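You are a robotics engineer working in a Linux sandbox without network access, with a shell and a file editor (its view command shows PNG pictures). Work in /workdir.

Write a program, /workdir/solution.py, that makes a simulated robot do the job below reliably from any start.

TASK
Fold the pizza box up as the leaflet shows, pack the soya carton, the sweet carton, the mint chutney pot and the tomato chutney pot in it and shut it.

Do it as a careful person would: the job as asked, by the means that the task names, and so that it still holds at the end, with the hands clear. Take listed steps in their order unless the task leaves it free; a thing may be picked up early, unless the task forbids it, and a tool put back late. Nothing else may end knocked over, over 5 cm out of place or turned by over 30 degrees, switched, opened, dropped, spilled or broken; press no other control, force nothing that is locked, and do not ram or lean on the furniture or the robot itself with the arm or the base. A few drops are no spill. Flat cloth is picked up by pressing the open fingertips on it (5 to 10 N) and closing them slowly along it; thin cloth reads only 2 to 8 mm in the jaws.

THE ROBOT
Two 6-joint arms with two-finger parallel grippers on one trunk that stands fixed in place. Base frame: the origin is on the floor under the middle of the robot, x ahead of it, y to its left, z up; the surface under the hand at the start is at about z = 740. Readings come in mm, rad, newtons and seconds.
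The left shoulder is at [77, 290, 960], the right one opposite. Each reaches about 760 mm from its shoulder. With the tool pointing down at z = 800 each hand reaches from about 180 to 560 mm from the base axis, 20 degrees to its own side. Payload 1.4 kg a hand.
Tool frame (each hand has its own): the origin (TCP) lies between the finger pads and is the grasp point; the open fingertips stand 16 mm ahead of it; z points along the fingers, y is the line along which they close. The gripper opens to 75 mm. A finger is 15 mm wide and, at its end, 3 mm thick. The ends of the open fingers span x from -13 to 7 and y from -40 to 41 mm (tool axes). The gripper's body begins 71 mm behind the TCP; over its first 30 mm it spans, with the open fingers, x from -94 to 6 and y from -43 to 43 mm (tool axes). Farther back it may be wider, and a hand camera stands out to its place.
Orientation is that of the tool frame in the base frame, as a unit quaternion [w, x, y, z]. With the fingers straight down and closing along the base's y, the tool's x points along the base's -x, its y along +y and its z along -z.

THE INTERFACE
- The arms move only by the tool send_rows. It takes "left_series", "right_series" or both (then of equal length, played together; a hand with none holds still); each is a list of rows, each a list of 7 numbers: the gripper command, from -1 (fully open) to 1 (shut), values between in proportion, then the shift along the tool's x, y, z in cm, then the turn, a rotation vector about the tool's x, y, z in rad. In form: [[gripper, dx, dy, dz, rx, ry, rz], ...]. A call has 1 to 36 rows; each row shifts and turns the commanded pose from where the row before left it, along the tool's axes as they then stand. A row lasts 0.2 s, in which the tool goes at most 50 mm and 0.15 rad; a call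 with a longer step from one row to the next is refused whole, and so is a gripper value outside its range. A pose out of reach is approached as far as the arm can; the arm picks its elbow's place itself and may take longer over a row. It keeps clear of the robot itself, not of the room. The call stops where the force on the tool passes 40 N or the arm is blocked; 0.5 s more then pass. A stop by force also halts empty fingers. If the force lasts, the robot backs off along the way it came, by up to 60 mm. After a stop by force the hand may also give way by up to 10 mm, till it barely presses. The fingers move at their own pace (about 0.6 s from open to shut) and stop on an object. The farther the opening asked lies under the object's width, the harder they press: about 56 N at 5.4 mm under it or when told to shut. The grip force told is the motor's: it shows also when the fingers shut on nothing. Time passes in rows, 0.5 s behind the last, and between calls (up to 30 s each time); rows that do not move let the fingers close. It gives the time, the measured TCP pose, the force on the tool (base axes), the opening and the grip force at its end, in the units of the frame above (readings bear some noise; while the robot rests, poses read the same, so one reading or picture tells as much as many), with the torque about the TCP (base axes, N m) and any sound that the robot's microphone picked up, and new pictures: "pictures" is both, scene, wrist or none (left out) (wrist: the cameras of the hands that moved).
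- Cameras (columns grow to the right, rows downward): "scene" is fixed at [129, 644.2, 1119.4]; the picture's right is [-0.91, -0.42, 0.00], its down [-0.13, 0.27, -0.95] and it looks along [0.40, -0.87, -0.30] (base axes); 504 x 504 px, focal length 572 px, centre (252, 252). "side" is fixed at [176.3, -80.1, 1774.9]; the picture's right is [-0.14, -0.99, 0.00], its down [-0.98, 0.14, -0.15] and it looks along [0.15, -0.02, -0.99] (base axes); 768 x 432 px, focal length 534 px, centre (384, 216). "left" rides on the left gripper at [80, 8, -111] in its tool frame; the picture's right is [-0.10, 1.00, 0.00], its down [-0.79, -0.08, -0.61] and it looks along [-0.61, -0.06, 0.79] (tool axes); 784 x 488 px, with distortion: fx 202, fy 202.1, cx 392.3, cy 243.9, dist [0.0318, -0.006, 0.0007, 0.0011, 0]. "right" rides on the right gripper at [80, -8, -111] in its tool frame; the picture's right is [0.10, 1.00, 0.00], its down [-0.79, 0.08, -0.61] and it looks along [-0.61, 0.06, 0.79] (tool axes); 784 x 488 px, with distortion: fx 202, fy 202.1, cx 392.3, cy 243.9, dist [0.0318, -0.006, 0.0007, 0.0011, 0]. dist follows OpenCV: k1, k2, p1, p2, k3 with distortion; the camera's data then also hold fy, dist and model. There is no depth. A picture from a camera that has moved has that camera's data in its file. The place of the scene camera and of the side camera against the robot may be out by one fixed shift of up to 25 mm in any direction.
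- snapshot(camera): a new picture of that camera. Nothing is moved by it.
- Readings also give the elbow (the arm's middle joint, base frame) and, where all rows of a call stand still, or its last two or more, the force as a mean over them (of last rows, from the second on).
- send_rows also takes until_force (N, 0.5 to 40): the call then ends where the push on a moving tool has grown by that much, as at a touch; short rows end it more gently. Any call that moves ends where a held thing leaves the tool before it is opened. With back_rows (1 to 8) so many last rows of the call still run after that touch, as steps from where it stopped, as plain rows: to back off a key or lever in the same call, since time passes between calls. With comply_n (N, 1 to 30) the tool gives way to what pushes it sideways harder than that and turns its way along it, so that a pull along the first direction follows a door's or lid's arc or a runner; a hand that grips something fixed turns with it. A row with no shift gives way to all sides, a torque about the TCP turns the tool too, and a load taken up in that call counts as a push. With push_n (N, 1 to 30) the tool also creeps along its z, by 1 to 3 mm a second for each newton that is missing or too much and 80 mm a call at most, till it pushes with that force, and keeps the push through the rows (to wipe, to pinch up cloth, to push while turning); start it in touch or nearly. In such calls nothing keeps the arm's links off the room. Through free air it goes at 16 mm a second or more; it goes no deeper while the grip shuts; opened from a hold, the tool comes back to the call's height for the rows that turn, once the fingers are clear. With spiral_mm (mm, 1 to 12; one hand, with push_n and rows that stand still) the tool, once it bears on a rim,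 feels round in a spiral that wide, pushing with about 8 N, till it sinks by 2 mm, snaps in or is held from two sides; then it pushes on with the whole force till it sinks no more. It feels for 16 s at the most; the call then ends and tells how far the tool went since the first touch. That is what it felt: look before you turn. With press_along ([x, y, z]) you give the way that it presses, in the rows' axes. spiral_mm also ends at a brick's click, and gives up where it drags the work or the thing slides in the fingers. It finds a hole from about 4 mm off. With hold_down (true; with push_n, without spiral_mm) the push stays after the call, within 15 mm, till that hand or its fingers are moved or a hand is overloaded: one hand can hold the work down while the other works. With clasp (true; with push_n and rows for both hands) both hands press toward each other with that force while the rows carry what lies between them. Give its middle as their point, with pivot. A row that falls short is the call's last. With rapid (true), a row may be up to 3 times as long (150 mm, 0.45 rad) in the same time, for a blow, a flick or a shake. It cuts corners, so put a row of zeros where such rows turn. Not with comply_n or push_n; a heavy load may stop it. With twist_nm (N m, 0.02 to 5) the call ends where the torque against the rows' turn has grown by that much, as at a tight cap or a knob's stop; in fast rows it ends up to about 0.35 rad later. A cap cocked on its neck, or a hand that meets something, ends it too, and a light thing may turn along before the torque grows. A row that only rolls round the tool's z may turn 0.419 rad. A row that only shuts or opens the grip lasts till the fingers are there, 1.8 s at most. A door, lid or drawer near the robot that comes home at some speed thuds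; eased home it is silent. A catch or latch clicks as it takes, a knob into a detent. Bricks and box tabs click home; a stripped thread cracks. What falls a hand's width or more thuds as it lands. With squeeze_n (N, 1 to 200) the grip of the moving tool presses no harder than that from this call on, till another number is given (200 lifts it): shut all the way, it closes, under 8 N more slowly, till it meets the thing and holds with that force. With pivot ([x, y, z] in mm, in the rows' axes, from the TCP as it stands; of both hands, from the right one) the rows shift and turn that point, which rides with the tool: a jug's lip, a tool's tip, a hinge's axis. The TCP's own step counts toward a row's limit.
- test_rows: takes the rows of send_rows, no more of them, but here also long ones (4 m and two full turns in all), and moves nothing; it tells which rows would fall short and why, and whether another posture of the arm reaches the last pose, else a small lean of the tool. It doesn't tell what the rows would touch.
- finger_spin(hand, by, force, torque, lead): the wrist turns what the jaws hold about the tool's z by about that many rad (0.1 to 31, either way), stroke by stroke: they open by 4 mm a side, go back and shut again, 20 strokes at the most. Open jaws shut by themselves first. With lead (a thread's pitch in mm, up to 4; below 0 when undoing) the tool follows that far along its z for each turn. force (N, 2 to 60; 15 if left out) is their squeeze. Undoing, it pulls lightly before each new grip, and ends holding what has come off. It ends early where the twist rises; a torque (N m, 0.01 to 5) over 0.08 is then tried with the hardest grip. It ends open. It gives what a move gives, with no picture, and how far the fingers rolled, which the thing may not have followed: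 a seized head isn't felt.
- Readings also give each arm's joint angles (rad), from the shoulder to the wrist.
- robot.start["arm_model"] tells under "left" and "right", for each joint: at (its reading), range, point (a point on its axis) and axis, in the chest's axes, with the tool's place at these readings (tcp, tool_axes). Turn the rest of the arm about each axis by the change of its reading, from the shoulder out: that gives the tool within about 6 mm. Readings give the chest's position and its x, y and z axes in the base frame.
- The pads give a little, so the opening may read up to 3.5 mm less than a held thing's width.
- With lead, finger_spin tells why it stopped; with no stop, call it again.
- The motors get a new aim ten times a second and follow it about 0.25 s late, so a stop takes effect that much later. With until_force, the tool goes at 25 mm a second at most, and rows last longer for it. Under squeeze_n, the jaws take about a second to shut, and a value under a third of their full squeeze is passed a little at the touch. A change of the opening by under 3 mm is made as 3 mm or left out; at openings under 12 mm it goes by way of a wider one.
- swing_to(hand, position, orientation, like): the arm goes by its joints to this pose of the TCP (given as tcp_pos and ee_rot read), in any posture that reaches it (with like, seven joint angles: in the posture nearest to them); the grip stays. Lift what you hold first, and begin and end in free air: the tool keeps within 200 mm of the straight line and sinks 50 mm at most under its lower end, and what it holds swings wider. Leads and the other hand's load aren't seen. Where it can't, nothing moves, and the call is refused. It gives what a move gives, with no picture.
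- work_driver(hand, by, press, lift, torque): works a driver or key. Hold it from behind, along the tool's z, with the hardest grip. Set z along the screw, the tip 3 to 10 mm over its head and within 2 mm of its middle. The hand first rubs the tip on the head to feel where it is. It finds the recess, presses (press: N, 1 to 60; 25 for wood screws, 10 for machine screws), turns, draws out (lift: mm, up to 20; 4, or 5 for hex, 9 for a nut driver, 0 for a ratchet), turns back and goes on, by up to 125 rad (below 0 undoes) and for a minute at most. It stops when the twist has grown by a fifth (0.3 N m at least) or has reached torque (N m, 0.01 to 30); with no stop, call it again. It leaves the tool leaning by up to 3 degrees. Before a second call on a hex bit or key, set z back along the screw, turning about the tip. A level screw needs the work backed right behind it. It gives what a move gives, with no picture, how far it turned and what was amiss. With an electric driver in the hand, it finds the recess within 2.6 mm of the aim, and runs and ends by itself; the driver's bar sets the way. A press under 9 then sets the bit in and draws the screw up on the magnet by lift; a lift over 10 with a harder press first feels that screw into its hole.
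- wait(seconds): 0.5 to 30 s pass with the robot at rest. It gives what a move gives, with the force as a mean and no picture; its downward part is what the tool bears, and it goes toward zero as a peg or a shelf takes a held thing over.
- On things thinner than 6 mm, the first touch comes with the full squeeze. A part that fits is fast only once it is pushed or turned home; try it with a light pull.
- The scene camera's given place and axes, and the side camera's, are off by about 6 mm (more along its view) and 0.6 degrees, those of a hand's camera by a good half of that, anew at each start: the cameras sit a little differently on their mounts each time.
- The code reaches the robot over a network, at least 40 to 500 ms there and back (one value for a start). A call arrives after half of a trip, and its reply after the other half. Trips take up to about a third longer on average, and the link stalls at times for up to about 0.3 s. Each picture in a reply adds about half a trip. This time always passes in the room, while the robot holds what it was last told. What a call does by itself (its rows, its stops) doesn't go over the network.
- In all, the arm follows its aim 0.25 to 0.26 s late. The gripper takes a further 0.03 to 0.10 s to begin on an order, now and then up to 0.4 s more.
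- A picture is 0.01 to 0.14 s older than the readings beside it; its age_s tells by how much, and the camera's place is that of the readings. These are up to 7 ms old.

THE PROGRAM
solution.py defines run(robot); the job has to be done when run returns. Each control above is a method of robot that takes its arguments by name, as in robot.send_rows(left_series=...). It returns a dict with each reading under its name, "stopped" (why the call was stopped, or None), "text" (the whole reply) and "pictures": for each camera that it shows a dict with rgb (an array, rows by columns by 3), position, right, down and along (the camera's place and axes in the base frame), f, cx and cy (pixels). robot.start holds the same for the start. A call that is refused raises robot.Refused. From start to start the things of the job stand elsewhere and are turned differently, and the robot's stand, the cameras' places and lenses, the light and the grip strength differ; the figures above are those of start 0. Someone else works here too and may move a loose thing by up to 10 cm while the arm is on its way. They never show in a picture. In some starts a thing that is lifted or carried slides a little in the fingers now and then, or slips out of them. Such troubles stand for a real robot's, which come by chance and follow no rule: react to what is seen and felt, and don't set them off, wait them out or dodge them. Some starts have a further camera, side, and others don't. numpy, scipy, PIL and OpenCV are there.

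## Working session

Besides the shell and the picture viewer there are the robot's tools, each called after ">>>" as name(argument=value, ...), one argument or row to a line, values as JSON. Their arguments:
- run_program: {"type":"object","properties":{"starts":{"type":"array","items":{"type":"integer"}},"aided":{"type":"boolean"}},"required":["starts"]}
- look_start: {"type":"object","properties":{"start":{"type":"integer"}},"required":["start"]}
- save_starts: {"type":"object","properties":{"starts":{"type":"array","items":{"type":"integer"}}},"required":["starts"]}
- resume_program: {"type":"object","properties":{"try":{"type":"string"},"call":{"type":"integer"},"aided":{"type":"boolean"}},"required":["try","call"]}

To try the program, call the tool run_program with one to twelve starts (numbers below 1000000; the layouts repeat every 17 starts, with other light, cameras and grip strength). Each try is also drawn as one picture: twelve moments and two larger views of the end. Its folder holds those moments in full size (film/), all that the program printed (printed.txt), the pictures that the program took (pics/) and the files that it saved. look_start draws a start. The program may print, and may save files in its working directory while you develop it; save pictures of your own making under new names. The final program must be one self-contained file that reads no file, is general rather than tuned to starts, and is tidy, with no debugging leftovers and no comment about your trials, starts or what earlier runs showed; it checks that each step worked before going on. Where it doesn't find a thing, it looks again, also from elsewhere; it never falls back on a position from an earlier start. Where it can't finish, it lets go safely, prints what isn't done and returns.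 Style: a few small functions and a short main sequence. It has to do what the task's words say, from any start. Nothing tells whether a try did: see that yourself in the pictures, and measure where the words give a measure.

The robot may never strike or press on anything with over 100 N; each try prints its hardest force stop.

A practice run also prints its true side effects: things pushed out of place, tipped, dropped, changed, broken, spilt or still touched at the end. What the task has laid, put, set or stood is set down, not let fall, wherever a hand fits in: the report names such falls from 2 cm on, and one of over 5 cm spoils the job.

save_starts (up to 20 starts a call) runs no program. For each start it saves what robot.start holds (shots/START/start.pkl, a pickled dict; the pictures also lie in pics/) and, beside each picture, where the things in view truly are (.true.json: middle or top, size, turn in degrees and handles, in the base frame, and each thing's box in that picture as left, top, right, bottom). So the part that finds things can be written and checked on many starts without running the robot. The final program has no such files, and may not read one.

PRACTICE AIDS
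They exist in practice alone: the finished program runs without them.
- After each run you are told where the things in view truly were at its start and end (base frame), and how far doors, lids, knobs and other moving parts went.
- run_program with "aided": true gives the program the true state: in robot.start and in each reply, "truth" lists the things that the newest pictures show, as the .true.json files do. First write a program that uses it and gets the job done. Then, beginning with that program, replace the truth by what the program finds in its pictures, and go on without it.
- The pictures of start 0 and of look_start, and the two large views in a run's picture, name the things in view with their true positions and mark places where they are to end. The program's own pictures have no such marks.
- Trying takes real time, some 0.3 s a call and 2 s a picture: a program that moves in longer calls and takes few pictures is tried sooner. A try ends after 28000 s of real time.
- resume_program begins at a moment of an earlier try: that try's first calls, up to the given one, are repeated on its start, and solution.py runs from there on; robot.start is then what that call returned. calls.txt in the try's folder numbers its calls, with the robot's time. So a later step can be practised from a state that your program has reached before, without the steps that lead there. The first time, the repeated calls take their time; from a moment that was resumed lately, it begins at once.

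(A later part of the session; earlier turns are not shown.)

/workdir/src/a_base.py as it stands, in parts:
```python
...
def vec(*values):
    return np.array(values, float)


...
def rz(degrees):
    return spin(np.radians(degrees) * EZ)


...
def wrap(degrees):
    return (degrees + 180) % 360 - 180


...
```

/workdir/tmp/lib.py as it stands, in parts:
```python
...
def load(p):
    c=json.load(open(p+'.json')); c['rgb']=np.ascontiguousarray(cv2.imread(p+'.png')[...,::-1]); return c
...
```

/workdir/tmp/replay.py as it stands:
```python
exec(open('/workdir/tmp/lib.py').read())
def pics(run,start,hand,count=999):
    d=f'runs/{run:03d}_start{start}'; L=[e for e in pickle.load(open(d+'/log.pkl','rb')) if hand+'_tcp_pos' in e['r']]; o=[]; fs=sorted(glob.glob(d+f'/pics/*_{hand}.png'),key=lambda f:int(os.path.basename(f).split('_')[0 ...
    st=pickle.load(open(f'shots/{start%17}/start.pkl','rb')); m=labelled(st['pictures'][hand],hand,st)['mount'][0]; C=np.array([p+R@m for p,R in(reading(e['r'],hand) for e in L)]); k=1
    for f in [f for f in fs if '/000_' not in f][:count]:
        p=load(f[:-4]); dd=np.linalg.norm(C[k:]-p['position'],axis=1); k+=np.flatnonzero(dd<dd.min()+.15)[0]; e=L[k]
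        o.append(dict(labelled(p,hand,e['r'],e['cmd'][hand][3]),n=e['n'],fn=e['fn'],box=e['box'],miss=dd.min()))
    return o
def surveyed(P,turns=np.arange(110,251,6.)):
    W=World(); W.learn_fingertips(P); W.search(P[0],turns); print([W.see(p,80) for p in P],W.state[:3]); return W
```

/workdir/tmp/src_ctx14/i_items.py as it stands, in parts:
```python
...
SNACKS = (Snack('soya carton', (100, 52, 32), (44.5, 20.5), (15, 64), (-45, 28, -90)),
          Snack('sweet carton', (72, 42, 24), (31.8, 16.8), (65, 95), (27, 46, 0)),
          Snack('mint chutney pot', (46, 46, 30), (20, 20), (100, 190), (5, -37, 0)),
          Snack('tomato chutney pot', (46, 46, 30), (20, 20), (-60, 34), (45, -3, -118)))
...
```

```bash
cd /workdir && cat src/d_world.py; sed -n 1,95p src/f_survey.py
```

```text
# ---------------------------------------------------------------- what is known

APEX = vec(7, 39.2, 12.5)    # the tool point at which fingertip_pixel finds an open finger
SLOTS = {'left': np.s_[3:45], 'right': np.s_[45:87]}


class World:
    """A Kalman filter over the box's place and the flaws of both arms and their cameras, with the crease angles beside it."""

    def __init__(self):
        self.state, sigma = np.zeros(87), np.ones(87)
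        for hand in SIDE:
            flaws = [np.r_[[2.0] * 3, 0.005 + 0.04 * np.abs(axis)] for axis, _ in links(hand)] + [vec(4, 4, 4, 0.008, 0.008, 0.008)]
            flaws[0][:3] = 5
            sigma[SLOTS[hand]] = np.ravel(flaws)
        self.spread = np.diag(sigma ** 2)
        self.angles, self.doubts = np.zeros(len(CREASES)), np.full(len(CREASES), 0.05)
        self.limits = {}

    @property
    def origin(self):
        return vec(self.state[0], self.state[1], TABLE)

    @property
    def axes(self):
        return rz(self.state[2])

    def angle(self, crease):
        return self.angles[CREASES.index(crease)]

    def expect(self, crease, angle, doubt):
        self.angles[CREASES.index(crease)], self.doubts[CREASES.index(crease)] = angle, doubt
        NEW.add(crease)  #dev

    def loosen(self, shift=8.0, turn=3.0):
        """The box may have moved, and its raised panels a little."""
        self.doubts = np.maximum(self.doubts, 3.0 * (self.angles > 3))
        self.spread[:3], self.spread[:, :3] = 0, 0
        self.spread[:3, :3] = np.diag([shift, shift, turn]) ** 2

    def join_arms(self, places):
        """Shifts and turns the arms' bases so that the places where each found the box become one; their flaws are then final."""
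        def base_flaw(hand, place):
            base, old, turn = links(hand)[0][1], self.state[SLOTS[hand]][:6], rz(place[2] - places[hand][2])
            return np.r_[vec(*place[:2], 0) + turn @ (base + old[:3] - vec(*places[hand][:2], 0)) - base, rotvec_of(turn @ spin(old[3:]))]

        self.state[:3] = least_squares(lambda place: np.ravel([base_flaw(hand, place) / (6, 6, 6, 1, 1, 0.045) for hand in SIDE]),
                                       self.state[:3]).x
        for hand in SIDE:
            self.state[SLOTS[hand]][:6] = base_flaw(hand, self.state[:3])
        self.spread[3:], self.spread[:, 3:] = 0, 0

    def tool(self, hand, q, slack, state=None):
        """The true TCP pose at the joint readings q; slack tells to which side the shoulder's play was last taken up."""
        flaws = (self.state if state is None else state)[SLOTS[hand]].reshape(7, 6)
        weight = 8.6 * np.sin(q[1]) + 5.3 * np.sin(q[1] + q[2] - 0.24) + 1.5 * np.sin(q[1:4].sum())
        return forward(hand, q + vec(-0.0033 * slack, 0.0013 * (weight - 9), 0, 0, 0, 0), flaws)[:2]

    def camera(self, picture, state=None):
        """The true pose of the camera that took a picture."""
        flaw = (self.state if state is None else state)[SLOTS[picture['camera']]][-6:]
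        position, axes = nudged(picture['mount'], flaw)
        p, R = self.tool(picture['camera'], picture['joints'], picture['slack'], state)
        return p + R @ position, R @ axes

    def camera_at_box(self, picture, state):
        position, axes = self.camera(picture, state)
        back = rz(-state[2])
        return back @ (position - vec(state[0], state[1], TABLE)), back @ axes

    def slopes(self, measure, camera):
        """The Jacobian of a measure of the state that depends on the box and one camera."""
        value = measure(self.state)
        H = np.zeros((len(value), len(self.state)))
        for i in np.r_[0:3, SLOTS[camera]]:
            H[:, i] = (measure(self.state + 1e-4 * (np.arange(len(self.state)) == i)) - value) / 1e-4
        return H

    def learn_fingertips(self, pictures):
        """Ties a hand's camera to its open fingertips, from pictures with different backgrounds."""
        first = pictures[0]
        grey = np.max([cv2.GaussianBlur(picture['rgb'].astype(np.float32).mean(2), (0, 0), 0.5) for picture in pictures], 0)

        def apexes(state):
            return project(first, nudged(first['mount'], state[SLOTS[first['camera']]][-6:]), APEX * vec((1, 1, 1), (1, -1, 1))).ravel()

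        miss = np.ravel([fingertip_pixel(grey, guess) for guess in apexes(self.state).reshape(2, 2)]) - apexes(self.state)
        if np.all(np.abs(miss) < 14):
            H = self.slopes(apexes, first['camera'])
            gain = self.spread @ H.T @ np.linalg.inv(H @ self.spread @ H.T + 0.4 ** 2 * np.eye(4))
            self.state, self.spread = self.state + gain @ miss, self.spread - gain @ H @ self.spread

    def card_limit(self, picture):
        """The brownness that parts card from table in this camera's pictures."""
        if picture['camera'] not in self.limits:
            colours = colours_at(picture, project(picture, self.camera(picture), table_grid(220, 560, -560, 400, 4, TABLE)))
            lit = colours[..., 1] > 0.6 * np.percentile(colours[..., 1], 80)
            counts, bins = np.histogram(brownness(colours[lit]), np.arange(-0.3, 1.0, 0.02))
            counts = np.convolve(counts, [1, 2, 3, 2, 1], 'same')
            gap = round(CARD_OVER_TABLE / 0.02)
            self.limits[picture['camera']] = bins[np.argmax(counts[:-gap] * np.sqrt(counts[gap:]))] + 0.01 + CARD_OVER_TABLE / 2
        return self.limits[picture['camera']]

    def votes(self, picture, grid):
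        """For points of the table: 1 where the picture shows card toward them, -1 where it doesn't, 0 where it can't tell."""
        colours = colours_at(picture, project(picture, self.camera(picture), grid))
        above = brownness(colours) - self.card_limit(picture)
        lit = colours[..., 1] > 0.45 * np.percentile(colours[..., 1][colours[..., 1] > 0], 80)
        return (lit * np.where((above > 0) & (above < 0.3), 1, -1)).astype(np.float32)

    def search(self, picture, turns, reach=np.inf):
        """Puts the box where its shape best covers the card in a picture, trying these turns of it and shifts up to reach."""
        grid, patch = table_grid(-240, 1040, -880, 680, 4, TABLE), table_grid(-400, 400, -400, 400, 4, 0)
        sight = grid - self.camera(picture)[0]
        votes = self.votes(picture, grid) * (sight[..., 2] ** 2 / np.sum(sight ** 2, 2)).astype(np.float32)
        eye, places, best = self.camera_at_box(picture, self.state)[0], grid[100:-99, 100:-99, :2], (-np.inf,)
        near = (np.linalg.norm(places - self.state[:2], axis=2) < reach).astype(np.uint8)
        shape = hits_box(self.angles, eye, patch.reshape(-1, 3)).reshape(patch.shape[:2]).astype(np.float32)
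        shape = 1.5 * shape - 0.5 * cv2.dilate(shape, np.ones((11, 11)))
        for yaw in self.state[2] + turns:
            turned = cv2.warpAffine(shape, cv2.getRotationMatrix2D((100, 100), -yaw, 1), shape.shape)
            _, score, _, (column, row) = cv2.minMaxLoc(cv2.matchTemplate(votes, turned, cv2.TM_CCORR), near)
            best = max(best, (score, *places[row, column], yaw))
        self.state[:3] = best[1:]
        self.loosen(25, 6)

    def read_creases(self, picture):
        """Gives each crease in doubt the angle at which the box's shape best covers the card in a picture and ends at sharp edges."""
        patch, pose = table_grid(-260, 260, -300, 420, 4, 0), self.camera_at_box(picture, self.state)
        votes = self.votes(picture, self.origin + patch @ self.axes.T).ravel()
        rays, votes = patch.reshape(-1, 3)[votes != 0], votes[votes != 0]
        for i in np.flatnonzero(self.doubts >= UNSURE):
            tries = np.arange(max(0, self.angles[i] - 2.5 * self.doubts[i]), self.angles[i] + 2.5 * self.doubts[i], 3.0)
            shapes = np.where(np.arange(len(CREASES)) == i, tries[:, None], self.angles)
            scores = [votes[hits_box(shape, pose[0], rays)].sum() - 30 * blurred_outline(picture, pose, shape).sum() for shape in shapes]
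            self.angles[i], self.doubts[i] = tries[np.argmax(scores - ((tries - self.angles[i]) / self.doubts[i]) ** 2)], 4.0

    def see(self, picture, least):
        """Updates everything from the box's outline in a picture; gives the count of its points found, or 0 if they are too few."""
        def away_from(pose):
            def measure(state):
                position, axes = self.camera_at_box(picture, state)
                return np.r_[position - pose[0], rotvec_of(axes @ pose[1].T)]
            return measure

        noise = np.diag(vec(0.7, 0.7, 0.7, 0.0025, 0.0025, 0.0025) ** 2)
        guess = self.camera_at_box(picture, self.state)
        H = self.slopes(away_from(guess), picture['camera'])
        before = H @ self.spread @ H.T + noise
        change, after, support = match_box(picture, guess, before, self.angles, self.doubts, self.card_limit(picture))
        if support < least:
            return 0
        start, measure = self.state, away_from(nudged(guess, change))
        for _ in range(3):
            H = self.slopes(measure, picture['camera'])
            gain = self.spread @ H.T @ np.linalg.inv(H @ self.spread @ H.T + noise)
            self.state = start + gain @ (H @ (self.state - start) - measure(self.state))
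        settled = np.eye(len(start)) - gain @ H
        self.spread = settled @ self.spread @ settled.T + gain @ (noise + after[:6, :6]) @ gain.T
        self.angles, self.doubts = self.angles + change[6:], np.sqrt(np.diag(after)[6:])
        return support

    def has_stayed(self, picture):
        """Whether a picture shows what little it shows of the box's outline where that was."""
        now = deepcopy(self)
        now.loosen(5, 2)
        return now.see(picture, 30) > 0 and np.linalg.norm(now.state[:3] - self.state[:3]) < 7

    def locate(self, picture, least):
        """Finds the box again, where it was or where its shape suggests, and then the creases in doubt; tells whether it did."""
        stayed, moved = deepcopy(self), deepcopy(self)
        stayed.loosen(12, 4)
        moved.search(picture, np.arange(-24, 25, 4.0), 150)
        here, there = stayed.see(picture, least), moved.see(picture, least)
        SCORE[:] = here, there  #dev
        if here or there:
            vars(self).update(vars(stayed if here > 0.9 * there else moved))
            if self.doubts.max() >= UNSURE:
                self.read_creases(picture)
                self.see(picture, least)
        return bool(here or there)


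def labelled(picture, camera, reply, slack=0.0):
    """A picture with what World needs to know of it: its camera, that camera's mount and the arm's joints."""
    position = vec(*picture['position'])
    u, _, vt = np.linalg.svd(vec(picture['right'], picture['down'], picture['along']).T)
    p, R = reading(reply, camera)
    return dict(picture, camera=camera, mount=((position - p) @ R, R.T @ u @ vt), joints=inverse(camera, p, R)[0], slack=slack)


# ---------------------------------------------------------------- finding and moving the box

VIEWS = {'right': [((360, -200, 900), (180, 20, 180)), ((390, -140, 850), (115, 15, 90)), ((290, -160, 840), (135, 10, 0)),
                   ((430, -260, 840), (200, 25, 200)), ((380, -300, 850), (260, 15, 270)), ((300, -260, 830), (230, 5, 0))],
         'left': [((330, 60, 900), (130, 20, 130)), ((380, 20, 850), (80, 25, 110)), ((270, 60, 850), (70, 12, 0)),
                  ((370, 70, 860), (120, 5, 90)), ((280, 0, 840), (170, 10, 120)), ((300, -30, 840), (210, 15, 120)),
                  ((440, -100, 815), (95, 35, 95)), ((330, -110, 810), (95, 35, 95)), ((330, -80, 810), (185, 8, 150))]}
CAMERA = vec(80, 0, -111)   # in the tool frame
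CLEAR = 62.0                # a fingertip this high passes over the walls
BLANK_MIDDLE = vec(0, 72, 0)
BLANK_SPREAD = 145.0        # how far the flat blank's weight lies from its middle
# The notches in one side of the blank: mouth, seat, and the least and greatest heading at which a finger can push there.
NOTCHES = [(vec(129, 165, 0), vec(106, 153, 0), 140, 265), (vec(106, -168, 0), vec(90, -151, 0), 75, 195),
           (vec(100, 328, 0), vec(83, 313, 0), 170, 270)]


def survey(arm, turns):
    """Looks at the flat blank from several sides, which also shows the arm's flaws, and tells where this arm finds it."""
    world = arm.world
    before = world.state.copy(), world.spread.copy()
    for enough in (5, 3):
        world.state, world.spread = (part.copy() for part in before)
        pictures = [arm.picture(tip_at(point, down(*way), OPEN), height=0) for point, way in VIEWS[arm.hand]]
        world.learn_fingertips(pictures)
        seen = 0
        for picture in pictures:
            if not seen:
                world.search(picture, turns)
            seen += world.see(picture, 80) > 0
        D('survey', seen, world.state[:3])  #dev
        if seen >= enough:
            return world.state[:3].copy()
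    raise Stuck('the blank was not found')


def overhead(arm, x, y, height=340, yaw=0):
    """The aim that has a hand's camera look down on a point of the box."""
    lean = 27 if arm.hand == 'left' else 0
    return arm.job.aim(vec(x, y, 0) + rx(lean) @ (height * EZ), rx(lean) @ down(yaw, lean / 5), on=CAMERA)


def look(arm, *views, jaws=OPEN):
    """Finds the box, and the angles of the creases that are in doubt; a further view is taken only if need be."""
    world, (point, way) = arm.world, VIEWS[arm.hand][0]
    whole = overhead(arm, 85, 20, 310) if arm.hand == 'left' else overhead(arm, 65, 20)
    for view in (*views, whole, overhead(arm, 70, 20, 290), tip_at(point, down(*way))):
        if arm.margin(view) > 0.02:
            picture = arm.picture(view._replace(jaws=jaws))
            if world.locate(picture, 58):
                D('look', '%d/%d' % tuple(SCORE), world.state[:3], *[f'{n}:{a:.0f}' for n, a, d in zip(CREASES, world.angles, world.doubts) if n in NEW])  #dev
                NEW.clear()  #dev
                return picture
            D('blind')  #dev
    raise Stuck('the box is out of sight')


def come_down(arm, point, R, jaws, height=CLEAR + 10):
    """Brings the fingertips straight down to a point of the box frame, without touching anything."""
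    high, low = arm.job.aim((point[0], point[1], height), R, jaws), arm.job.aim(point, R, jaws)
    arm.travel(high, squeeze_n=200)
    arm.settle(high, 3)
    arm.move(low, step=15, free=True)
    arm.settle(low, 2)


def pin(arm, x, y, R, jaws=OPEN, press=20.0):
    """Holds the box's floor down on the table with the fingertips."""
    come_down(arm, (x, y, 17), R, jaws)
    arm.move(arm.job.aim((x, y, 0.5), R), arm.job.aim((x, y, 2.5), R, force=-press * EZ), step=4)


def unpin(arm):
    """Stops pressing, rises over the walls and draws back the way the hand leans."""
    p, R = arm.pose()
    arm.move(Aim(p, R), Aim(p + 8 * EZ, R), step=4)
    away = -R[:, 2] * (1, 1, 0)
    arm.move(Aim(p + 50 * EZ + 25 * away, R), Aim(p + 75 * EZ + 100 * away, R), step=20, free=True)


def off(place, goal):
    """How far a place (x, y and heading) of the box is from another, weighted by what matters for the arms' reach."""
    shift = goal - place + (rz(goal[2]) - rz(place[2])) @ BLANK_MIDDLE
    return np.linalg.norm([1.2 * shift[0], 0.8 * shift[1], 2.6 * wrap(shift[2])])


def extent(place):
    """How far the flat blank reaches ahead and to the left, where the other things stand."""
    return (EDGE_POINT @ rz(-place[2])).max(0)[:2] + place[:2]


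def shoved(place, seat, way):
    """The places through which the flat blank slides as a point of it is pushed at a heading, one for each 5 mm."""
    yaw, step, contact = place[2], rz(way) @ (5 * EX), vec(*place[:2], 0) + rz(place[2]) @ seat
    for _ in range(28):
        lever, contact = rz(yaw) @ (seat - BLANK_MIDDLE), contact + step
```

```bash
cd /workdir && grep -n -E '^ *(70[0-9]|7[1-4][0-9]) ' runs/111_start46/printed.txt | cut -c1-330 | head -30; cat tmp/lib.py; cat tmp/show.py
```

```text
138:704 down [ 0.1 -1.3  2.7] 
139:707 look 330/124 [ 374.6 -108.1  178.4] 
140:707 measure soya  [ 414.3 -132.8  771.4   83.2] 0.93 T(416,-130,775,83 t0) 
141:707 measure sweet [ 345.3 -157.1  763.1   -2. ] 0.94 T(348,-154,767,178 t0) 
142:707 measure mint  [369.6 -72.2 777.7  -1.5] 0.86 T(376,-74,782,109 t11) 
143:707 measure tomat [ 330.2 -106.5  768.9    3.5] 0.80 T(333,-104,773,124 t0) 
144:707 === 8 pack the snacks t=1255 
145:709 shut? [255, 0] 0.035 93.6 92.1 
146:709 measure soya  [ 416.9 -129.9  772.8   82.4] 0.94 T(416,-130,775,83 t0) 
147:724 MISHAP a wing does not slip into the box  top=91 inner=88 lid=22 w-=84 side-=90 box(395,-71,0,185,0)
148:733 look 86/120 [ 405.8 -243.9  186.9] back:84 lid:45 flap:75 back ear+:79 back ear-:84  back=41 lid=17 w-=84
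149:742 MISHAP the right hand cannot reach [ 413. -608.  843.] 
150:747 look 66/109 [ 406.  -219.9  187. ] back:84 lid:31  be+=82 back=25 lid=14
import glob,json,pickle,time,sys,os
os.chdir('/workdir')
for f in sorted(glob.glob('/workdir/src/[a-z]_*.py')): exec(compile(open(f).read(),f,'exec'))
np.set_printoptions(precision=1,suppress=True,linewidth=170)
def load(p):
    c=json.load(open(p+'.json')); c['rgb']=np.ascontiguousarray(cv2.imread(p+'.png')[...,::-1]); return c
def draw(W,pic,pose=None):
    im=np.ascontiguousarray(pic['rgb'][...,::-1]); pose=pose or W.camera_at_box(pic,W.state)
    for u in project(pic,pose,silhouette(W.angles,pose[0])[2]):
        if np.isfinite(u).all(): cv2.circle(im,tuple((u*8).round().astype(int)),5,(255,0,0),-1,cv2.LINE_AA,3)
    return im
def D(*a,**k): pass
def check_hands(*a): pass
class Mock:
    def __init__(s,r): s.start=r
def restore(run,name,suf=''):
    d=glob.glob(f'runs/{run:03d}_*{suf}')[0]; st=pickle.loads(pickle.load(open(d+'/cps.pkl','rb'))[name][1]); j=Job(Mock(st['reply'])); j.world.__dict__.update(st['world']); j.__dict__.update(st['extra'])
    for a in(j.left,j.right): a.__dict__.update(st['arms'][a.hand])
    j.snacks={k:st['snacks'][k.name] for k in SNACKS if k.name in st.get('snacks',{})}; j.T=st['T']
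    return j
NEW=set()
def true_item(s): return ''
# show.py cols scale run:start:hand:call ...
exec(open('/workdir/tmp/replay.py').read())
cols,k=int(sys.argv[1]),float(sys.argv[2]); I=[]; C={}
for a in sys.argv[3:]:
    run,s,h,n=a.split(':'); h={'r':'right','l':'left'}[h]; key=(int(run),int(s),h)
    if key not in C: C[key]=pics(*key)
    p=min(C[key],key=lambda p:abs(p['n']-int(n))); im=cv2.resize(p['rgb'][:,100:684,::-1],None,fx=k,fy=k,interpolation=cv2.INTER_AREA); cv2.putText(im,f"{s}:{p['n']}",(4,16),0,.55,(0,255,255),1); I.append(im)
while len(I)%cols: I.append(I[0]*0)
cv2.imwrite('tmp/a.png',np.vstack([np.hstack(I[i:i+cols]) for i in range(0,len(I),cols)]))
```

```bash
cd /workdir && python3 tmp/show.py 3 0.9 111:46:l:707 111:46:r:709 111:46:l:733 111:46:l:747 111:46:l:549 111:46:l:773; sed -n 100,138p runs/111_start46/printed.txt | cut -c1-170; ALL=1 ./lg 111 46 709 724 l back lid wing- wing+ flap side- side+ 2>&1 | cut -c1-200
```

```text
578 measure soya  [ 410.2 -125.3  770.1   91.4] 0.93 T(411,-122,775,92 t0) 
578 measure sweet None 0.00 T(355,337,772,63 t0) 
579 measure sweet [353.2 339.7 770.1  62.8] 0.85 T(355,337,772,63 t0) 
584 grasp 41.2 13.6 
586 measure sweet [ 336.9 -142.4  829.5    1.1] 0.67 T(337,-143,832,2 t1) 
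586 over slid [-1.3 -0.   0.2] 41.2 
596 down [-0.1 -0.6  1.8] 
599 look 333/336 [363.2 -99.3 181.1] 
599 measure soya  [ 409.7 -125.   770.8   91.5] 0.93 T(411,-122,775,92 t0) 
599 measure sweet [ 335.6 -149.4  762.8    0.5] 0.94 T(338,-146,767,1 t0) 
599 measure mint  None 0.00 T(561,231,778,63 t0) 
600 measure mint  [559.6 232.5 775.2  -0.3] 0.72 T(561,231,778,63 t0) 
611 grasp 43.9 8.4 
613 measure mint  None 0.42 T(367,-66,843,64 t1) 
613 over slid [0. 0. 0.] 43.9 
631 down [ 0.1 -0.3 -0. ] 
634 look 335/336 [362.8 -99.6 181.2] 
634 measure soya  [ 415.8 -126.4  770.4   85.6] 0.93 T(417,-123,775,86 t0) 
635 measure soya  [ 413.5 -125.6  771.9   85.8] 0.88 T(417,-123,775,86 t0) 
646 grasp 0.0 1.0  side-=91 box(380,-111,0,178,0)
649 look 325/321 [ 375.6 -110.2  178.1] 
649 measure soya  [ 414.3 -135.4  770.9   83.6] 0.93 T(415,-132,775,84 t0) 
649 measure sweet [ 345.9 -159.6  762.8   -2.3] 0.93 T(348,-156,767,178 t0) 
649 measure mint  [379.6 -65.1 766.5   0.7] 0.81 T(380,-63,773,51 t0) 
650 measure mint  [378.6 -63.1 770.2  -1. ] 0.91 T(380,-63,773,51 t0) 
657 grasp 44.3 9.1  box(380,-109,0,178,0)
659 measure mint  None 0.45 T(377,-71,839,109 t1) 
659 over slid [0. 0. 0.] 44.1 
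676 down [-0.2 -1.   2.2] 
679 look 316/116 [ 374.6 -108.   178.4] 
679 measure soya  [ 414.4 -132.8  771.1   83.1] 0.93 T(416,-130,775,83 t0) 
679 measure sweet [ 345.4 -156.9  762.9   -2.5] 0.94 T(348,-154,767,178 t0) 
679 measure mint  [369.9 -72.3 777.5  -0.3] 0.83 T(376,-74,782,109 t11) 
679 measure tomat None 0.02 T(495,265,778,63 t0) 
680 measure tomat [493.2 266.8 774.9   0.6] 0.84 T(495,265,778,63 t0) 
686 grasp 43.9 8.9 
688 measure tomat None 0.34 T(330,-106,834,123 t1) 
688 over slid [0. 0. 0.] 43.9 
704 down [ 0.1 -1.3  2.7] 
709 pictur 138,-526,232 L 0,0 w75 g0 F 2,0,-1 B 379,-108,179,0 24 1 ? ? 78 91 89
710 park 138,-526,232 L 0,0 w75 g0 F 2,0,-1 B 379,-108,179,0 24 1 ? ? 78 91 89
711 come_d 24,-79,83 L 9,-41 w0 g42 F 1,0,-2 B 379,-108,179,0 24 1 ? ? 78 91 89
712 settle 23,-78,85 L 9,-41 w0 g41 F -1,0,2 B 379,-108,179,0 24 1 ? ? 78 91 89
713 settle 16,-78,93 L 10,-42 w0 g42 F -1,-1,2 B 379,-108,179,0 24 1 ? ? 78 91 89
714 settle 17,-79,91 L 10,-42 w0 g41 F 0,0,-1 B 379,-108,179,0 24 1 ? ? 78 91 89
715 come_d 21,-79,60 L 9,-41 w0 g42 F 0,1,-2 B 379,-108,179,0 24 1 ? ? 78 91 89
716 settle 19,-78,59 L 9,-41 w0 g42 F -3,1,-1 B 379,-108,179,0 24 1 ? ? 78 91 89
717 tuck_l 17,-78,51 L 10,-41 w0 g42 F 1,3,-13 B 379,-108,179,0 24 1 ? ? 78 91 89
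718 tuck_l 18,-78,51 L 10,-41 w0 g42 F -2,0,-12 B 379,-108,179,0 24 1 ? ? 78 91 89
719 tuck_l 18,-78,51 L 10,-41 w0 g41 F 0,1,-13 B 379,-108,179,0 24 1 ? ? 78 91 89
720 tuck_l 18,-78,51 L 10,-41 w0 g42 F 0,1,-12 B 379,-108,179,0 24 10 ? ? 78 91 89
721 tuck_l 18,-78,51 L 10,-41 w0 g42 F -1,1,-12 B 379,-108,179,0 24 34 ? ? 78 91 89
722 tuck_l 17,-78,51 L 10,-41 w0 g41 F 0,0,-12 B 379,-108,179,0 24 41 ? ? 78 91 89
723 tuck_l 30,-54,33 L 6,-39 w0 g42 F 0,0,-7 B 395,-71,185,0 24 41 ? ? 78 91 89
724 tuck_l 30,-54,33 L 6,-39 w0 g42 F 0,0,-8 B 395,-71,185,0 24 22 ? ? 78 90 89
```

View /workdir/tmp/a.png

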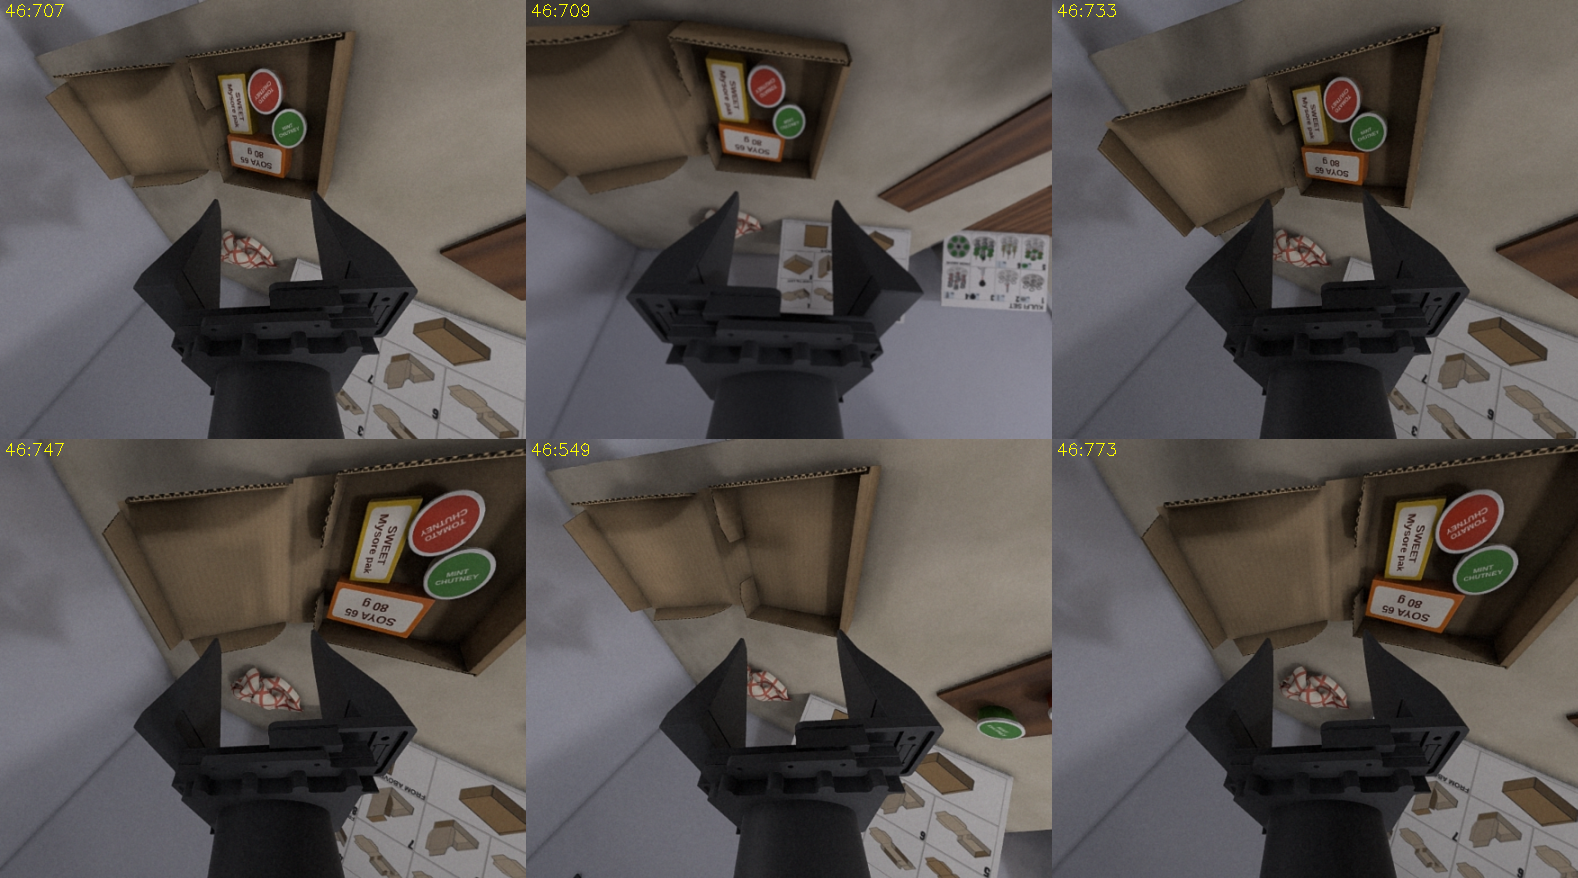

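```bash
cd /workdir && sed -n '96,$p' src/f_survey.py; sed -n '1,/^def pinch_wing/p' src/h_two.py; sed -n 30,33p src/i_items.py
```

```text
        yaw += np.degrees(np.cross(lever, step)[2] / (BLANK_SPREAD ** 2 + lever @ lever))
        yield vec(*(contact - rz(yaw) @ seat)[:2], yaw)


def best_shove(arm, goal):
    """The aims of the push within reach that brings the flat blank nearest to a place: into a notch, and on with it."""
    def cost(after):
        return off(after, goal) + 2 * np.maximum(extent(after) - free, 0).sum()

    job, place = arm.job, arm.world.state[:3]
    free = np.maximum(extent(place), extent(goal) + 5)
    edge = job.table_edge = min(job.table_edge, (EDGE_POINT @ rz(-place[2]))[:, 0].min() + place[0] + 25)
    mirrored = [(mouth * (-1, 1, 1), seat * (-1, 1, 1), 180 - first, 180 - last) for mouth, seat, first, last in NOTCHES]
    shoves = [(*min((cost(after), 5 * count) for count, after in enumerate(shoved(place, seat, way), 1)), way, mouth, seat)
              for mouth, seat, first, last in NOTCHES + mirrored for way in place[2] + np.linspace(first, last, 16)]
    for _, length, way, mouth, seat in sorted(shoves, key=lambda shove: shove[0]):
        inward, along = (links(arm.hand)[0][1] - arm.world.origin) @ arm.world.axes - seat, rz(way - place[2]) @ EX
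        lean = np.interp(np.hypot(*inward[:2]), (330, 630), (0, 43))
        for R in (down(heading(inward), lean, heading(inward)), *(rz(-place[2]) @ down(yaw, out) for out in (8, 18) for yaw in (90, 270))):
            aims = [job.aim(point, R, 0, force, TIP + 5 * EX * (lean > 5)) for point, force in (
                (mouth + 15 * EZ, NO_FORCE), (mouth, -2 * EZ), (seat, (seat - mouth) / 12 - 2 * EZ),
                (seat + length * along, 2.5 * along - 2 * EZ))]
            on_towel = job.towel is not None and np.linalg.norm(aims[1].p + aims[1].R @ TIP - job.towel) < 105
            if aims[1].p[0] > edge and not on_towel and arm.ease(aims[0].shifted(50 * EZ), *aims) > 0.08:
                D('shove', seat[:2], wrap(way), length, list(shoved(place, seat, way))[length // 5 - 1])  #dev
                return aims
    raise Stuck('the blank is out of reach')


def shove_blank(arm, goal):
    """Pushes the flat blank toward a place, with the shut fingertips sliding on the table."""
    over, *stroke = best_shove(arm, goal)
    arm.travel(over.shifted(50 * EZ), height=0, squeeze_n=200)
    arm.move(over, step=15, free=True)
    arm.settle(over, 2)
    arm.move(*stroke, step=8)
    D('shoved', arm.pose()[0] - stroke[-1].p)  #dev
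    unpin(arm)


def pull_box(arm, goal):
    """Slides the box to a place by the wall that the hand pinches."""
    world, point, R = arm.world, arm.point(), arm.world.axes.T @ arm.pose()[1]
    world.state[:3] = goal
    arm.follow(arm.job.aim(point, R), step=12)
    arm.settle(arm.job.aim(point, R), 4)
    world.state[:2] += (world.axes @ (arm.point() - point))[:2]


def carry_box(arm, goal):
    """Takes the box by its far side and slides it to a place."""
    come_down(arm, (-90, 30, 22), down(90), 55)
    if 1 < arm.work_jaws(0, 20) < 6:
        pull_box(arm, goal)
    arm.withdraw(45)


def place_box(arm, goal, within=12.0):
    """Brings the box to a place, unless it lies there within so many mm."""
    for tries in range(10):
        if off(arm.world.state[:3], goal) < within + 2 * tries:
            return
        (carry_box if arm.world.angle('side-') > 60 else shove_blank)(arm, goal)
        look(arm)
    raise Stuck('the box does not slide')
# ---------------------------------------------------------------- folding with both hands

PACKING_PLACE = vec(365, -100, 182)     # x, y and heading of the box where both hands reach all of it
ROLLING_PLACE = vec(388, -180, 184)
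WING = 86.0                             # the angle at which a wing both slips into the box and rubs on its side
HEEL = vec(-94, 0, -71)                 # the far lower edge of the gripper's body

# Stations of the hand that works the front: y and z of a fingertip, the lean, the jaws' width and the push along y and z.
RAISE = vec((-211, 5, 28, 75, 0, 0), (-208, 0, 28, 75, 1, -1.5), (-188, 0, 28, 75, 1.5, -1), (-188, 10, 28, 75, 2.5, 0.5),
            (-187, 24, 28, 75, 2.5, 1), (-179, 42, 28, 75, 2.5, 1), (-160, 56, 28, 75, 2.5, 1), (-136, 68, 28, 75, 2, 0.5),
            (-112, 76, 28, 75, 2, 0), (-90, 78, 28, 75, 2, 0), (-125, 76, 28, 75, 0, 0), (-150, 125, 28, 75, 0, 0))
ROLL = vec((-190, 56, 26, 0, 0, 0), (-150, 58, 26, 0, 0, 0), (-128, 68, 26, 0, 1, 0), (-108, 75, 26, 10, 2, 0),
           (-88, 79, 24, 35, 3.5, 0), (-69, 78, 20, 60, 3.5, -1.5), (-55, 67, 15, 68, 2, -3), (-49, 51, 10, 68, 0, -4),
           (-53, 35, 6, 64, -1.5, -5), (-64, 23, 3, 56, -2.5, -5), (-74, 16, 1, 45, -3, -4), (-79, 14, 0, 24, -1, -2))
ROLL_AGAIN = vec((-140, 64, 50, 46, 0, 0), (-108, 69, 50, 46, 1.5, 0), (-88, 76, 50, 46, 3, 0), (-67, 77, 50, 46, 3.5, -1.5),
                 (-55, 67, 35, 50, 3, -3), (-49, 51, 20, 50, 2, -4), (-53, 35, 8, 46, 0, -5), (-64, 23, 3, 45, -2.5, -5), *ROLL[-2:])


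def sweep_ear(arm, side, end):
    """Sweeps an ear round its upright crease, so far that it stays turned in and yet springs against the wall that rises."""
    job, R = arm.job, down(0, 22, 45 * end) if side < 0 else down(0, 18, 90 * end)
    way = [vec(side * (86.5 - 46 * s), end * (88.2 + 46 * c), 31 - 8 * max(c, 0)) for s, c in map(sincos, np.linspace(-50, 156, 17))]
    way[0] = way[0] + (10 * side * (side > 0), 8 * end, 0)
    come_down(arm, way[0], R, 0)
    arm.move(*(job.aim(station, R) for station in way[1:]), step=8)
    for push in (0.7, 1.4, 2.1):
        if end * (arm.point() - way[-1])[1] > 2:
            arm.move(job.aim(way[-1], R, force=-push * end * EY))
    D('ear', arm.point() - way[-1])  #dev
    arm.move(*(job.aim(station, R) for station in way[-2:6:-1]), step=10)
    arm.move(job.aim(way[7] + 55 * EZ, R), step=15, free=True)


def pinch_side(arm, side, end, angle=87):
    """Pinches a side near the floor, leaning away from that end of the box; gives the aim that keeps the side upright."""
    y, lean = (-70, 35) if end > 0 else (50, 25)
    point, R = (87 * side, y, 10), ry((90 - angle) * side) @ down(-90 * end, lean, -90 * end)
    come_down(arm, (91 * side, y, 10), R, 62)
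    arm.move(arm.job.aim(point, R, 30))
    if not 1 < arm.work_jaws(0, 30) < 6:
        raise Stuck('the side is not in the jaws')
    return arm.job.aim(point, R)


def turn_ear(holder, pusher, side, end):
    """One hand holds the box down by a side and keeps that upright; the other turns the side's ear."""
    hold = pinch_side(holder, side, end)
    holder.move(hold._replace(force=-12 * EZ))
    sweep_ear(pusher, side, end)
    holder.move(hold)
    holder.withdraw(45, TABLE + 100)


def front_stations(job, table, finger):
    """The aims for a table of stations: finger is 1 for the fingertip nearer the lid, -1 for the other."""
    return [job.aim((60, y, z), rx(lean) @ down(0, np.interp(y, (-160, -80), (0, 5))), width, (0, *push), TIP - finger * width / 2 * EY)
            for y, z, lean, width, *push in table]


def reach_down(arm, aim):
    arm.travel(aim.shifted(60 * EZ), squeeze_n=200)
    arm.settle(aim.shifted(60 * EZ), 3)
    arm.move(aim, step=15, free=True)
    arm.settle(aim, 1.5)


def lift_front(holder, pusher):
    """One hand tips the box up by a side, so that a finger of the other gets under the front and can sweep it upright."""
    job, hold = holder.job, pinch_side(holder, 1, -1)
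    way = front_stations(job, RAISE, -1)
    reach_down(pusher, way[0])
    tipped = Aim(hold.p + job.world.axes @ vec(0, 2, 17), job.world.axes @ rx(-3) @ ry(3) @ job.world.axes.T @ hold.R)
    holder.follow(tipped, step=5, free=True)
    holder.settle(tipped, 2)
    pusher.move(*way[1:3], step=7)
    D('under', pusher.point(pusher.at), holder.point())  #dev
    holder.follow(hold, hold._replace(force=-20 * EZ), step=4)
    D('down', pusher.point(pusher.at), holder.point())  #dev
    pusher.follow(*way[3:], step=7)
    holder.follow(hold)
    holder.withdraw(45, TABLE + 100)


def roll_front(arm):
    """Pushes the front wall upright and rolls its top and inner wall over the ears, down into the box."""
    way = front_stations(arm.job, ROLL_AGAIN if arm.job.rolled else ROLL, 1)
    reach_down(arm, way[0])
    arm.job.rolled = True
    for crease, angle in (('front', 50), ('top', 40), ('inner', 35)):
        arm.world.expect(crease, angle, 15)
    for aim in way[1:]:
        if aim.force[2] > -2.5:
            arm.follow(aim, step=7)
        elif not arm.bear_down(aim, step=7):
            raise Stuck('the inner wall does not go down')
        D('roll', arm.point(arm.at)[1:], arm.force[2])  #dev


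def pinch_roll(arm):
    """Closes the jaws over the rolled wall near its end, and tells whether its three layers lie between them."""
    aim = arm.job.aim((60, -88.2, 16), down(0, 5), 14)
    for _ in range(3):
        arm.follow(aim, step=7)
        if arm.point()[0] > 52:
            break
        aim = aim.shifted((60 - arm.point()[0]) * arm.world.axes[:, 0])
    for press in (2, 4, 6):
        if arm.work_jaws(0, 25 + 5 * press) < 11.5:
            break
        D('jam', arm.point(), arm.width, arm.grip)  #dev
        arm.work_jaws(arm.width + 8)
        arm.follow(aim.shifted(-7 * EZ)._replace(jaws=None, force=-press * EZ))
    arm.work_jaws(0, 40)
    D('pinch', arm.point(), arm.width, arm.grip)  #dev
    return 6.5 < arm.width < 11.5 and arm.point()[2] < 30


def press_tabs(arm):
    """Pinches the rolled wall, which lines the tabs up, and leans the gripper's heel on it; as the pinch slackens they go home."""
    job, point = arm.job, vec(*arm.point()[:2], 17) + 3 * EX
    arm.work_jaws(11)
    arm.follow(job.aim(point + 5 * EZ, down(0, -22)), turn=0.05)
    for press in (21, 24, 26, 28):
        arm.follow(job.aim(point + 2 * EZ, down(0, -25), at=HEEL), step=3)
        arm.work_jaws(0, 30)
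        arm.follow(job.aim(point, down(0, -25), force=-press * EZ, at=HEEL), step=3, squeeze_n=8)
        arm.work_jaws(12)
        D('press', press, arm.point(), vec(*job.reply['left_force']))  #dev
        if job.clicks:
            break
    arm.follow(job.aim(point + 5 * EZ, down(0, -22), 14), job.aim(point + 22 * EZ, down(0, -10), 45))
    arm.move(job.aim(point + 60 * EZ, down(0, 5), OPEN), step=15)


def pinch_wing(arm, side):
          Snack('sweet carton', (72, 42, 24), (31.8, 16.8), (65, 95), (27, 46, 0)),
          Snack('mint chutney pot', (46, 46, 30), (20, 20), (100, 190), (5, -37, 0)),
          Snack('tomato chutney pot', (46, 46, 30), (20, 20), (-60, 34), (45, -3, -118)))
```

```bash
cd /workdir && cat dev/harness.py; cat dev/all.py; cat tmp/replay.py; ls tmp | tr '\n' ' '
```

```text
import pickle
np.set_printoptions(precision=1, suppress=True, linewidth=170)
AB={'right side':'side+','left side':'side-','right front ear':'fe+','left front ear':'fe-','right back ear':'be+','left back ear':'be-','front wall':'front','wall top':'top','inner wall':'inner','back wall':'back','right lid wing':'w+','left lid wing':'w-','lid flap':'flap'}
def who():
    import sys; f=sys._getframe(); o=[]
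    while f: o.append(f.f_code.co_name); f=f.f_back
    return [n for n in o if n not in('who','note','f','call','move','follow','send')][:4]
class Spy:
    def __init__(s,robot): s.r=robot; s.start=robot.start; s.Refused=robot.Refused; s.n=0; s.T={}; s.seen={}; s.near=99; s.cps={}; s.log=[]; s.job=None; s.note({k:v for k,v in robot.start.items() if 'hand' not in k})
    def note(s,r):
        for t in r.get('truth') or []: s.T[t['name'].replace('pizza box ','')]=t
        s.log.append(dict(n=s.n,cmd=s.job and {a.hand:(a.command,a.force,a.at,a.slack[0]) for a in(s.job.left,s.job.right)},box=s.job and s.job.world.state[:3].copy(),fn=who(),r={k:v for k,v in r.items() if k not in('pictures','text','arm_model')}))
        for k,v in r.items():
            if not (k.startswith(('left_','right_','chest','stop')) or 'allow a turn' in k or k in('t','text','truth','pictures','arm_model','taken')): print('  ##',s.n,k,':',str(v)[:160])
        if r.get('stopped'): print('  ## stopped',s.n,r['stopped'][11:90])
    def __getattr__(s,name):
        def f(**k):
            r=getattr(s.r,name)(**k); s.n+=1; s.note(r); return r
        return f
    def news(s):
        o=''
        for n,t in s.T.items():
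            if 'now' in t and abs(s.seen.get(n,0)-t['now'])>=.8: s.seen[n]=t['now']; o+=f" {AB.get(n,n)}={t['now']:.0f}"
        b=s.T.get('pizza box')
        if b:
            v=np.r_[b['centre'][:2],b['centre'][2]-741,b['yaw']%360,b['tilt']]
            if abs(v-s.seen.get('box',0)).max()>1.3: s.seen['box']=v; o+=' box(%s)'%','.join('%.0f'%a for a in v)
        if s.near<20: o+=f' near{s.near:.0f}'
        s.near=99; return o
SPY=None
def D(*a,quiet=False):
    if not (quiet and QUIET): print(SPY.n,*[round(float(x),1) if isinstance(x,(float,np.floating)) else x for x in a],SPY.news())
QUIET=True
def check_hands(arm,q):
    o=arm.job.left if arm.hand=='right' else arm.job.right; a,b=arm.pose(q),o.pose(o.meant)
    if np.linalg.norm(a[0]-b[0])<330:
        d=cKDTree(cloud(o.hand,*b,1-o.jaws/37.5)).query(cloud(arm.hand,*a,1-arm.jaws/37.5),distance_upper_bound=60)[0].min(); SPY.near=min(SPY.near,d)
        if d<5: print(f'  ## hands {d:.0f}',arm.hand,a[0])
def cp(name):
    j=SPY.job; SPY.cps[name]=(SPY.n,pickle.dumps(dict(n=SPY.n,T=SPY.T,seen=SPY.seen,world=j.world.__dict__,snacks={k.name:v for k,v in j.snacks.items()},
        extra={k:v for k,v in j.__dict__.items() if k not in('robot','reply','world','left','right','snacks')},reply={k:v for k,v in j.reply.items() if k.startswith(('left','right'))},arms={a.hand:{k:v for k,v in a.__dict__.items() if k not in('job','world','home')} for a in(j.left,j.right)})))
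def truepose(arm):
    W=arm.world; pic=arm.picture(); g=W.camera_at_box(pic,W.state)
    ch,_,sup=match_box(pic,g,np.diag(vec(8,8,8,.04,.04,.04)**2),W.angles,W.doubts,W.card_limit(pic)); pc,C=nudged(g,ch)
    m,M=nudged(pic['mount'],W.state[SLOTS[arm.hand]][-6:]); R=C@M.T; return pc-R@m,R,sum(sup.values())
def peek(cam='side'):
    SPY.snapshot(camera=cam); D('peek')
def run(robot):
    global SPY
    SPY=Spy(robot); st=STATE and min(map(pickle.loads,STATE),key=lambda s:sum(np.abs(vec(*s['reply'][k])-robot.start.get(k,0)).sum() for k in('left_tcp_pos','right_tcp_pos')))
    if st: SPY.start={**st['reply'],**robot.start}
    j=SPY.job=Job(SPY)
    if st:
        SPY.n=st['n']; SPY.T={**st['T'],**SPY.T}; SPY.seen=st['seen']; j.world.__dict__.update(st['world']); j.__dict__.update(st['extra'])
        j.snacks={k:st['snacks'][k.name] for k in SNACKS if k.name in st.get('snacks',{})}
        for a in(j.left,j.right): a.__dict__.update(st['arms'][a.hand])
    try: experiment(j)
    except Exception:
        import traceback,sys; e=sys.exc_info(); print('EXC',repr(e[1])[:150],[f'{f.name}:{f.lineno}' for f in traceback.extract_tb(e[2])][1:])
    try: D('end t=%.0f'%j.reply.get('t',0)); cp('end'); pickle.dump(SPY.cps,open('cps.pkl','wb')); pickle.dump(SPY.log,open('log.pkl','wb')); pickle.dump(SNK,open('snk.pkl','wb'))
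    except Exception as e: print('TAIL',repr(e)[:200])
    print('\n'*3000+' '*3000)
NEW=set()
_spot=spot; SNK=[]
def spot(snack,p,cam,*a):
    if 'kept' not in p and all(s.name in SPY.T for s in SNACKS):
        p['kept']=1; SNK.append(dict(fn=who()[2][:6],n=SPY.n,pic={**{k:v for k,v in p.items() if k not in('rgb','smooth')},'jpg':cv2.imencode('.webp',p['rgb'],[cv2.IMWRITE_WEBP_QUALITY,101])[1]},cam=cam,T=[SPY.T[s.name] for s in SNACKS]))
    return _spot(snack,p,cam,*a)

def true_item(snack):
    t=SPY.T.get(snack.name)
    return '' if not t else 'T(%.0f,%.0f,%.0f,%.0f t%.0f)'%(*t['centre'][:2],t['foot_top_z'][1],t['yaw']%180,t['tilt'])
LAST=99
def experiment(j):
    for i,(what,step) in enumerate(STEPS):
        if i<getattr(j,'done',0) or i>LAST: continue
        if i==9: j.left.park(); is_shut(j.right); j.right.park()
        persist(j,step); j.done=i+1; D('=== %d'%i,what,'t=%.0f'%j.reply['t']); cp('s%d'%i)
exec(open('/workdir/tmp/lib.py').read())
def pics(run,start,hand,count=999):
    d=f'runs/{run:03d}_start{start}'; L=[e for e in pickle.load(open(d+'/log.pkl','rb')) if hand+'_tcp_pos' in e['r']]; o=[]; fs=sorted(glob.glob(d+f'/pics/*_{hand}.png'),key=lambda f:int(os.path.basename(f).split('_')[0]))
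    st=pickle.load(open(f'shots/{start%17}/start.pkl','rb')); m=labelled(st['pictures'][hand],hand,st)['mount'][0]; C=np.array([p+R@m for p,R in(reading(e['r'],hand) for e in L)]); k=1
    for f in [f for f in fs if '/000_' not in f][:count]:
        p=load(f[:-4]); dd=np.linalg.norm(C[k:]-p['position'],axis=1); k+=np.flatnonzero(dd<dd.min()+.15)[0]; e=L[k]
        o.append(dict(labelled(p,hand,e['r'],e['cmd'][hand][3]),n=e['n'],fn=e['fn'],box=e['box'],miss=dd.min()))
    return o
def surveyed(P,turns=np.arange(110,251,6.)):
    W=World(); W.learn_fingertips(P); W.search(P[0],turns); print([W.see(p,80) for p in P],W.state[:3]); return W
a.png a.py b.png b.py c.py c1.py cal.pkl cal1.py cal2.py catch.py clean.py cps.pkl crop.py d.py dry.py dry_more.py e.py e1.py ed.py f.py flex.pkl ft.py g.py geo.py h.py h_keep.py it1.py it2.py it3.py last.py lay.py left.npz lg.py lib.py log.pkl m0.png m1.png mont.py mont2.py mont3.py q.py r.py r1.py r2.py r3.py r4.py r5.py r6.py reach.py reach2.py replay.py right.npz s.py set1.py set2.py set4.py show.py snkA.pkl src_ctx10 src_ctx11 src_ctx12 src_ctx14 src_ctx8 src_ctx9 t1.py t2.py t3.py t4.py t5.py t6.py t7.py tabs.py tail.py top.py top2.py try1.py tw.py v1.py 
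```

```bash
cd /workdir && cat > tmp/st1.py <<'E'
exec(open('/workdir/tmp/lib.py').read())
rows={s.name:[] for s in SNACKS}
for d in sorted(glob.glob('runs/*')):
    n=int(os.path.basename(d)[:3])
    if n<88 or not os.path.exists(d+'/log.pkl'): continue
    L=pickle.load(open(d+'/log.pkl','rb')); T={}; k=0; out=''; rel=False; done=set(); wing={}
    for e in L:
        for t in e['r'].get('truth') or []:
            T[t['name']]=t
            if 'wing' in t['name'] or t['name'].endswith('side'):
                if 'tuck_lid' not in e['fn'] and 'tucked' not in wing: wing[t['name'][10:]]=t['now']
        if 'tuck_lid' in e['fn']: wing['tucked']=1
        if 'release' in e['fn']: rel=True
        elif rel and 'look' in e['fn'] and e['r'].get('truth') and 'pizza box' in T:
            rel=False; b=T['pizza box']
            for s in SNACKS:
                t=T.get(s.name)
                if not t: continue
                p=(vec(*t['centre'])-b['centre'])@rz(b['yaw'])
                if abs(p[:2]).max()<90 and s.name not in done:
                    done.add(s.name); dd=np.r_[p[:2]-s.place[:2], 0 if s.round else wrap(2*(t['yaw']-b['yaw']-s.place[2]))/2]; rows[s.name].append(dd); out+=' %s %3.0f,%3.0f,%3.0f'%(s.name[:2],*dd)
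    if out: print(os.path.basename(d),out,'| w+ %.1f w- %.1f s+ %.1f s- %.1f'%tuple(wing.get(k,0) for k in('right lid wing','left lid wing','right side','left side')), 'JAM' if 'does not slip' in open(d+'/printed.txt').read() else '')
for k,v in rows.items(): print(k,np.median(v,0),np.std(v,0))
E
python3 tmp/st1.py
```

```text
Traceback (most recent call last):
  File "/workdir/tmp/st1.py", line 11, in <module>
    if 'tuck_lid' not in e['fn'] and 'tucked' not in wing: wing[t['name'][10:]]=t['now']
                                                                                ~^^^^^^^
KeyError: 'now'
```

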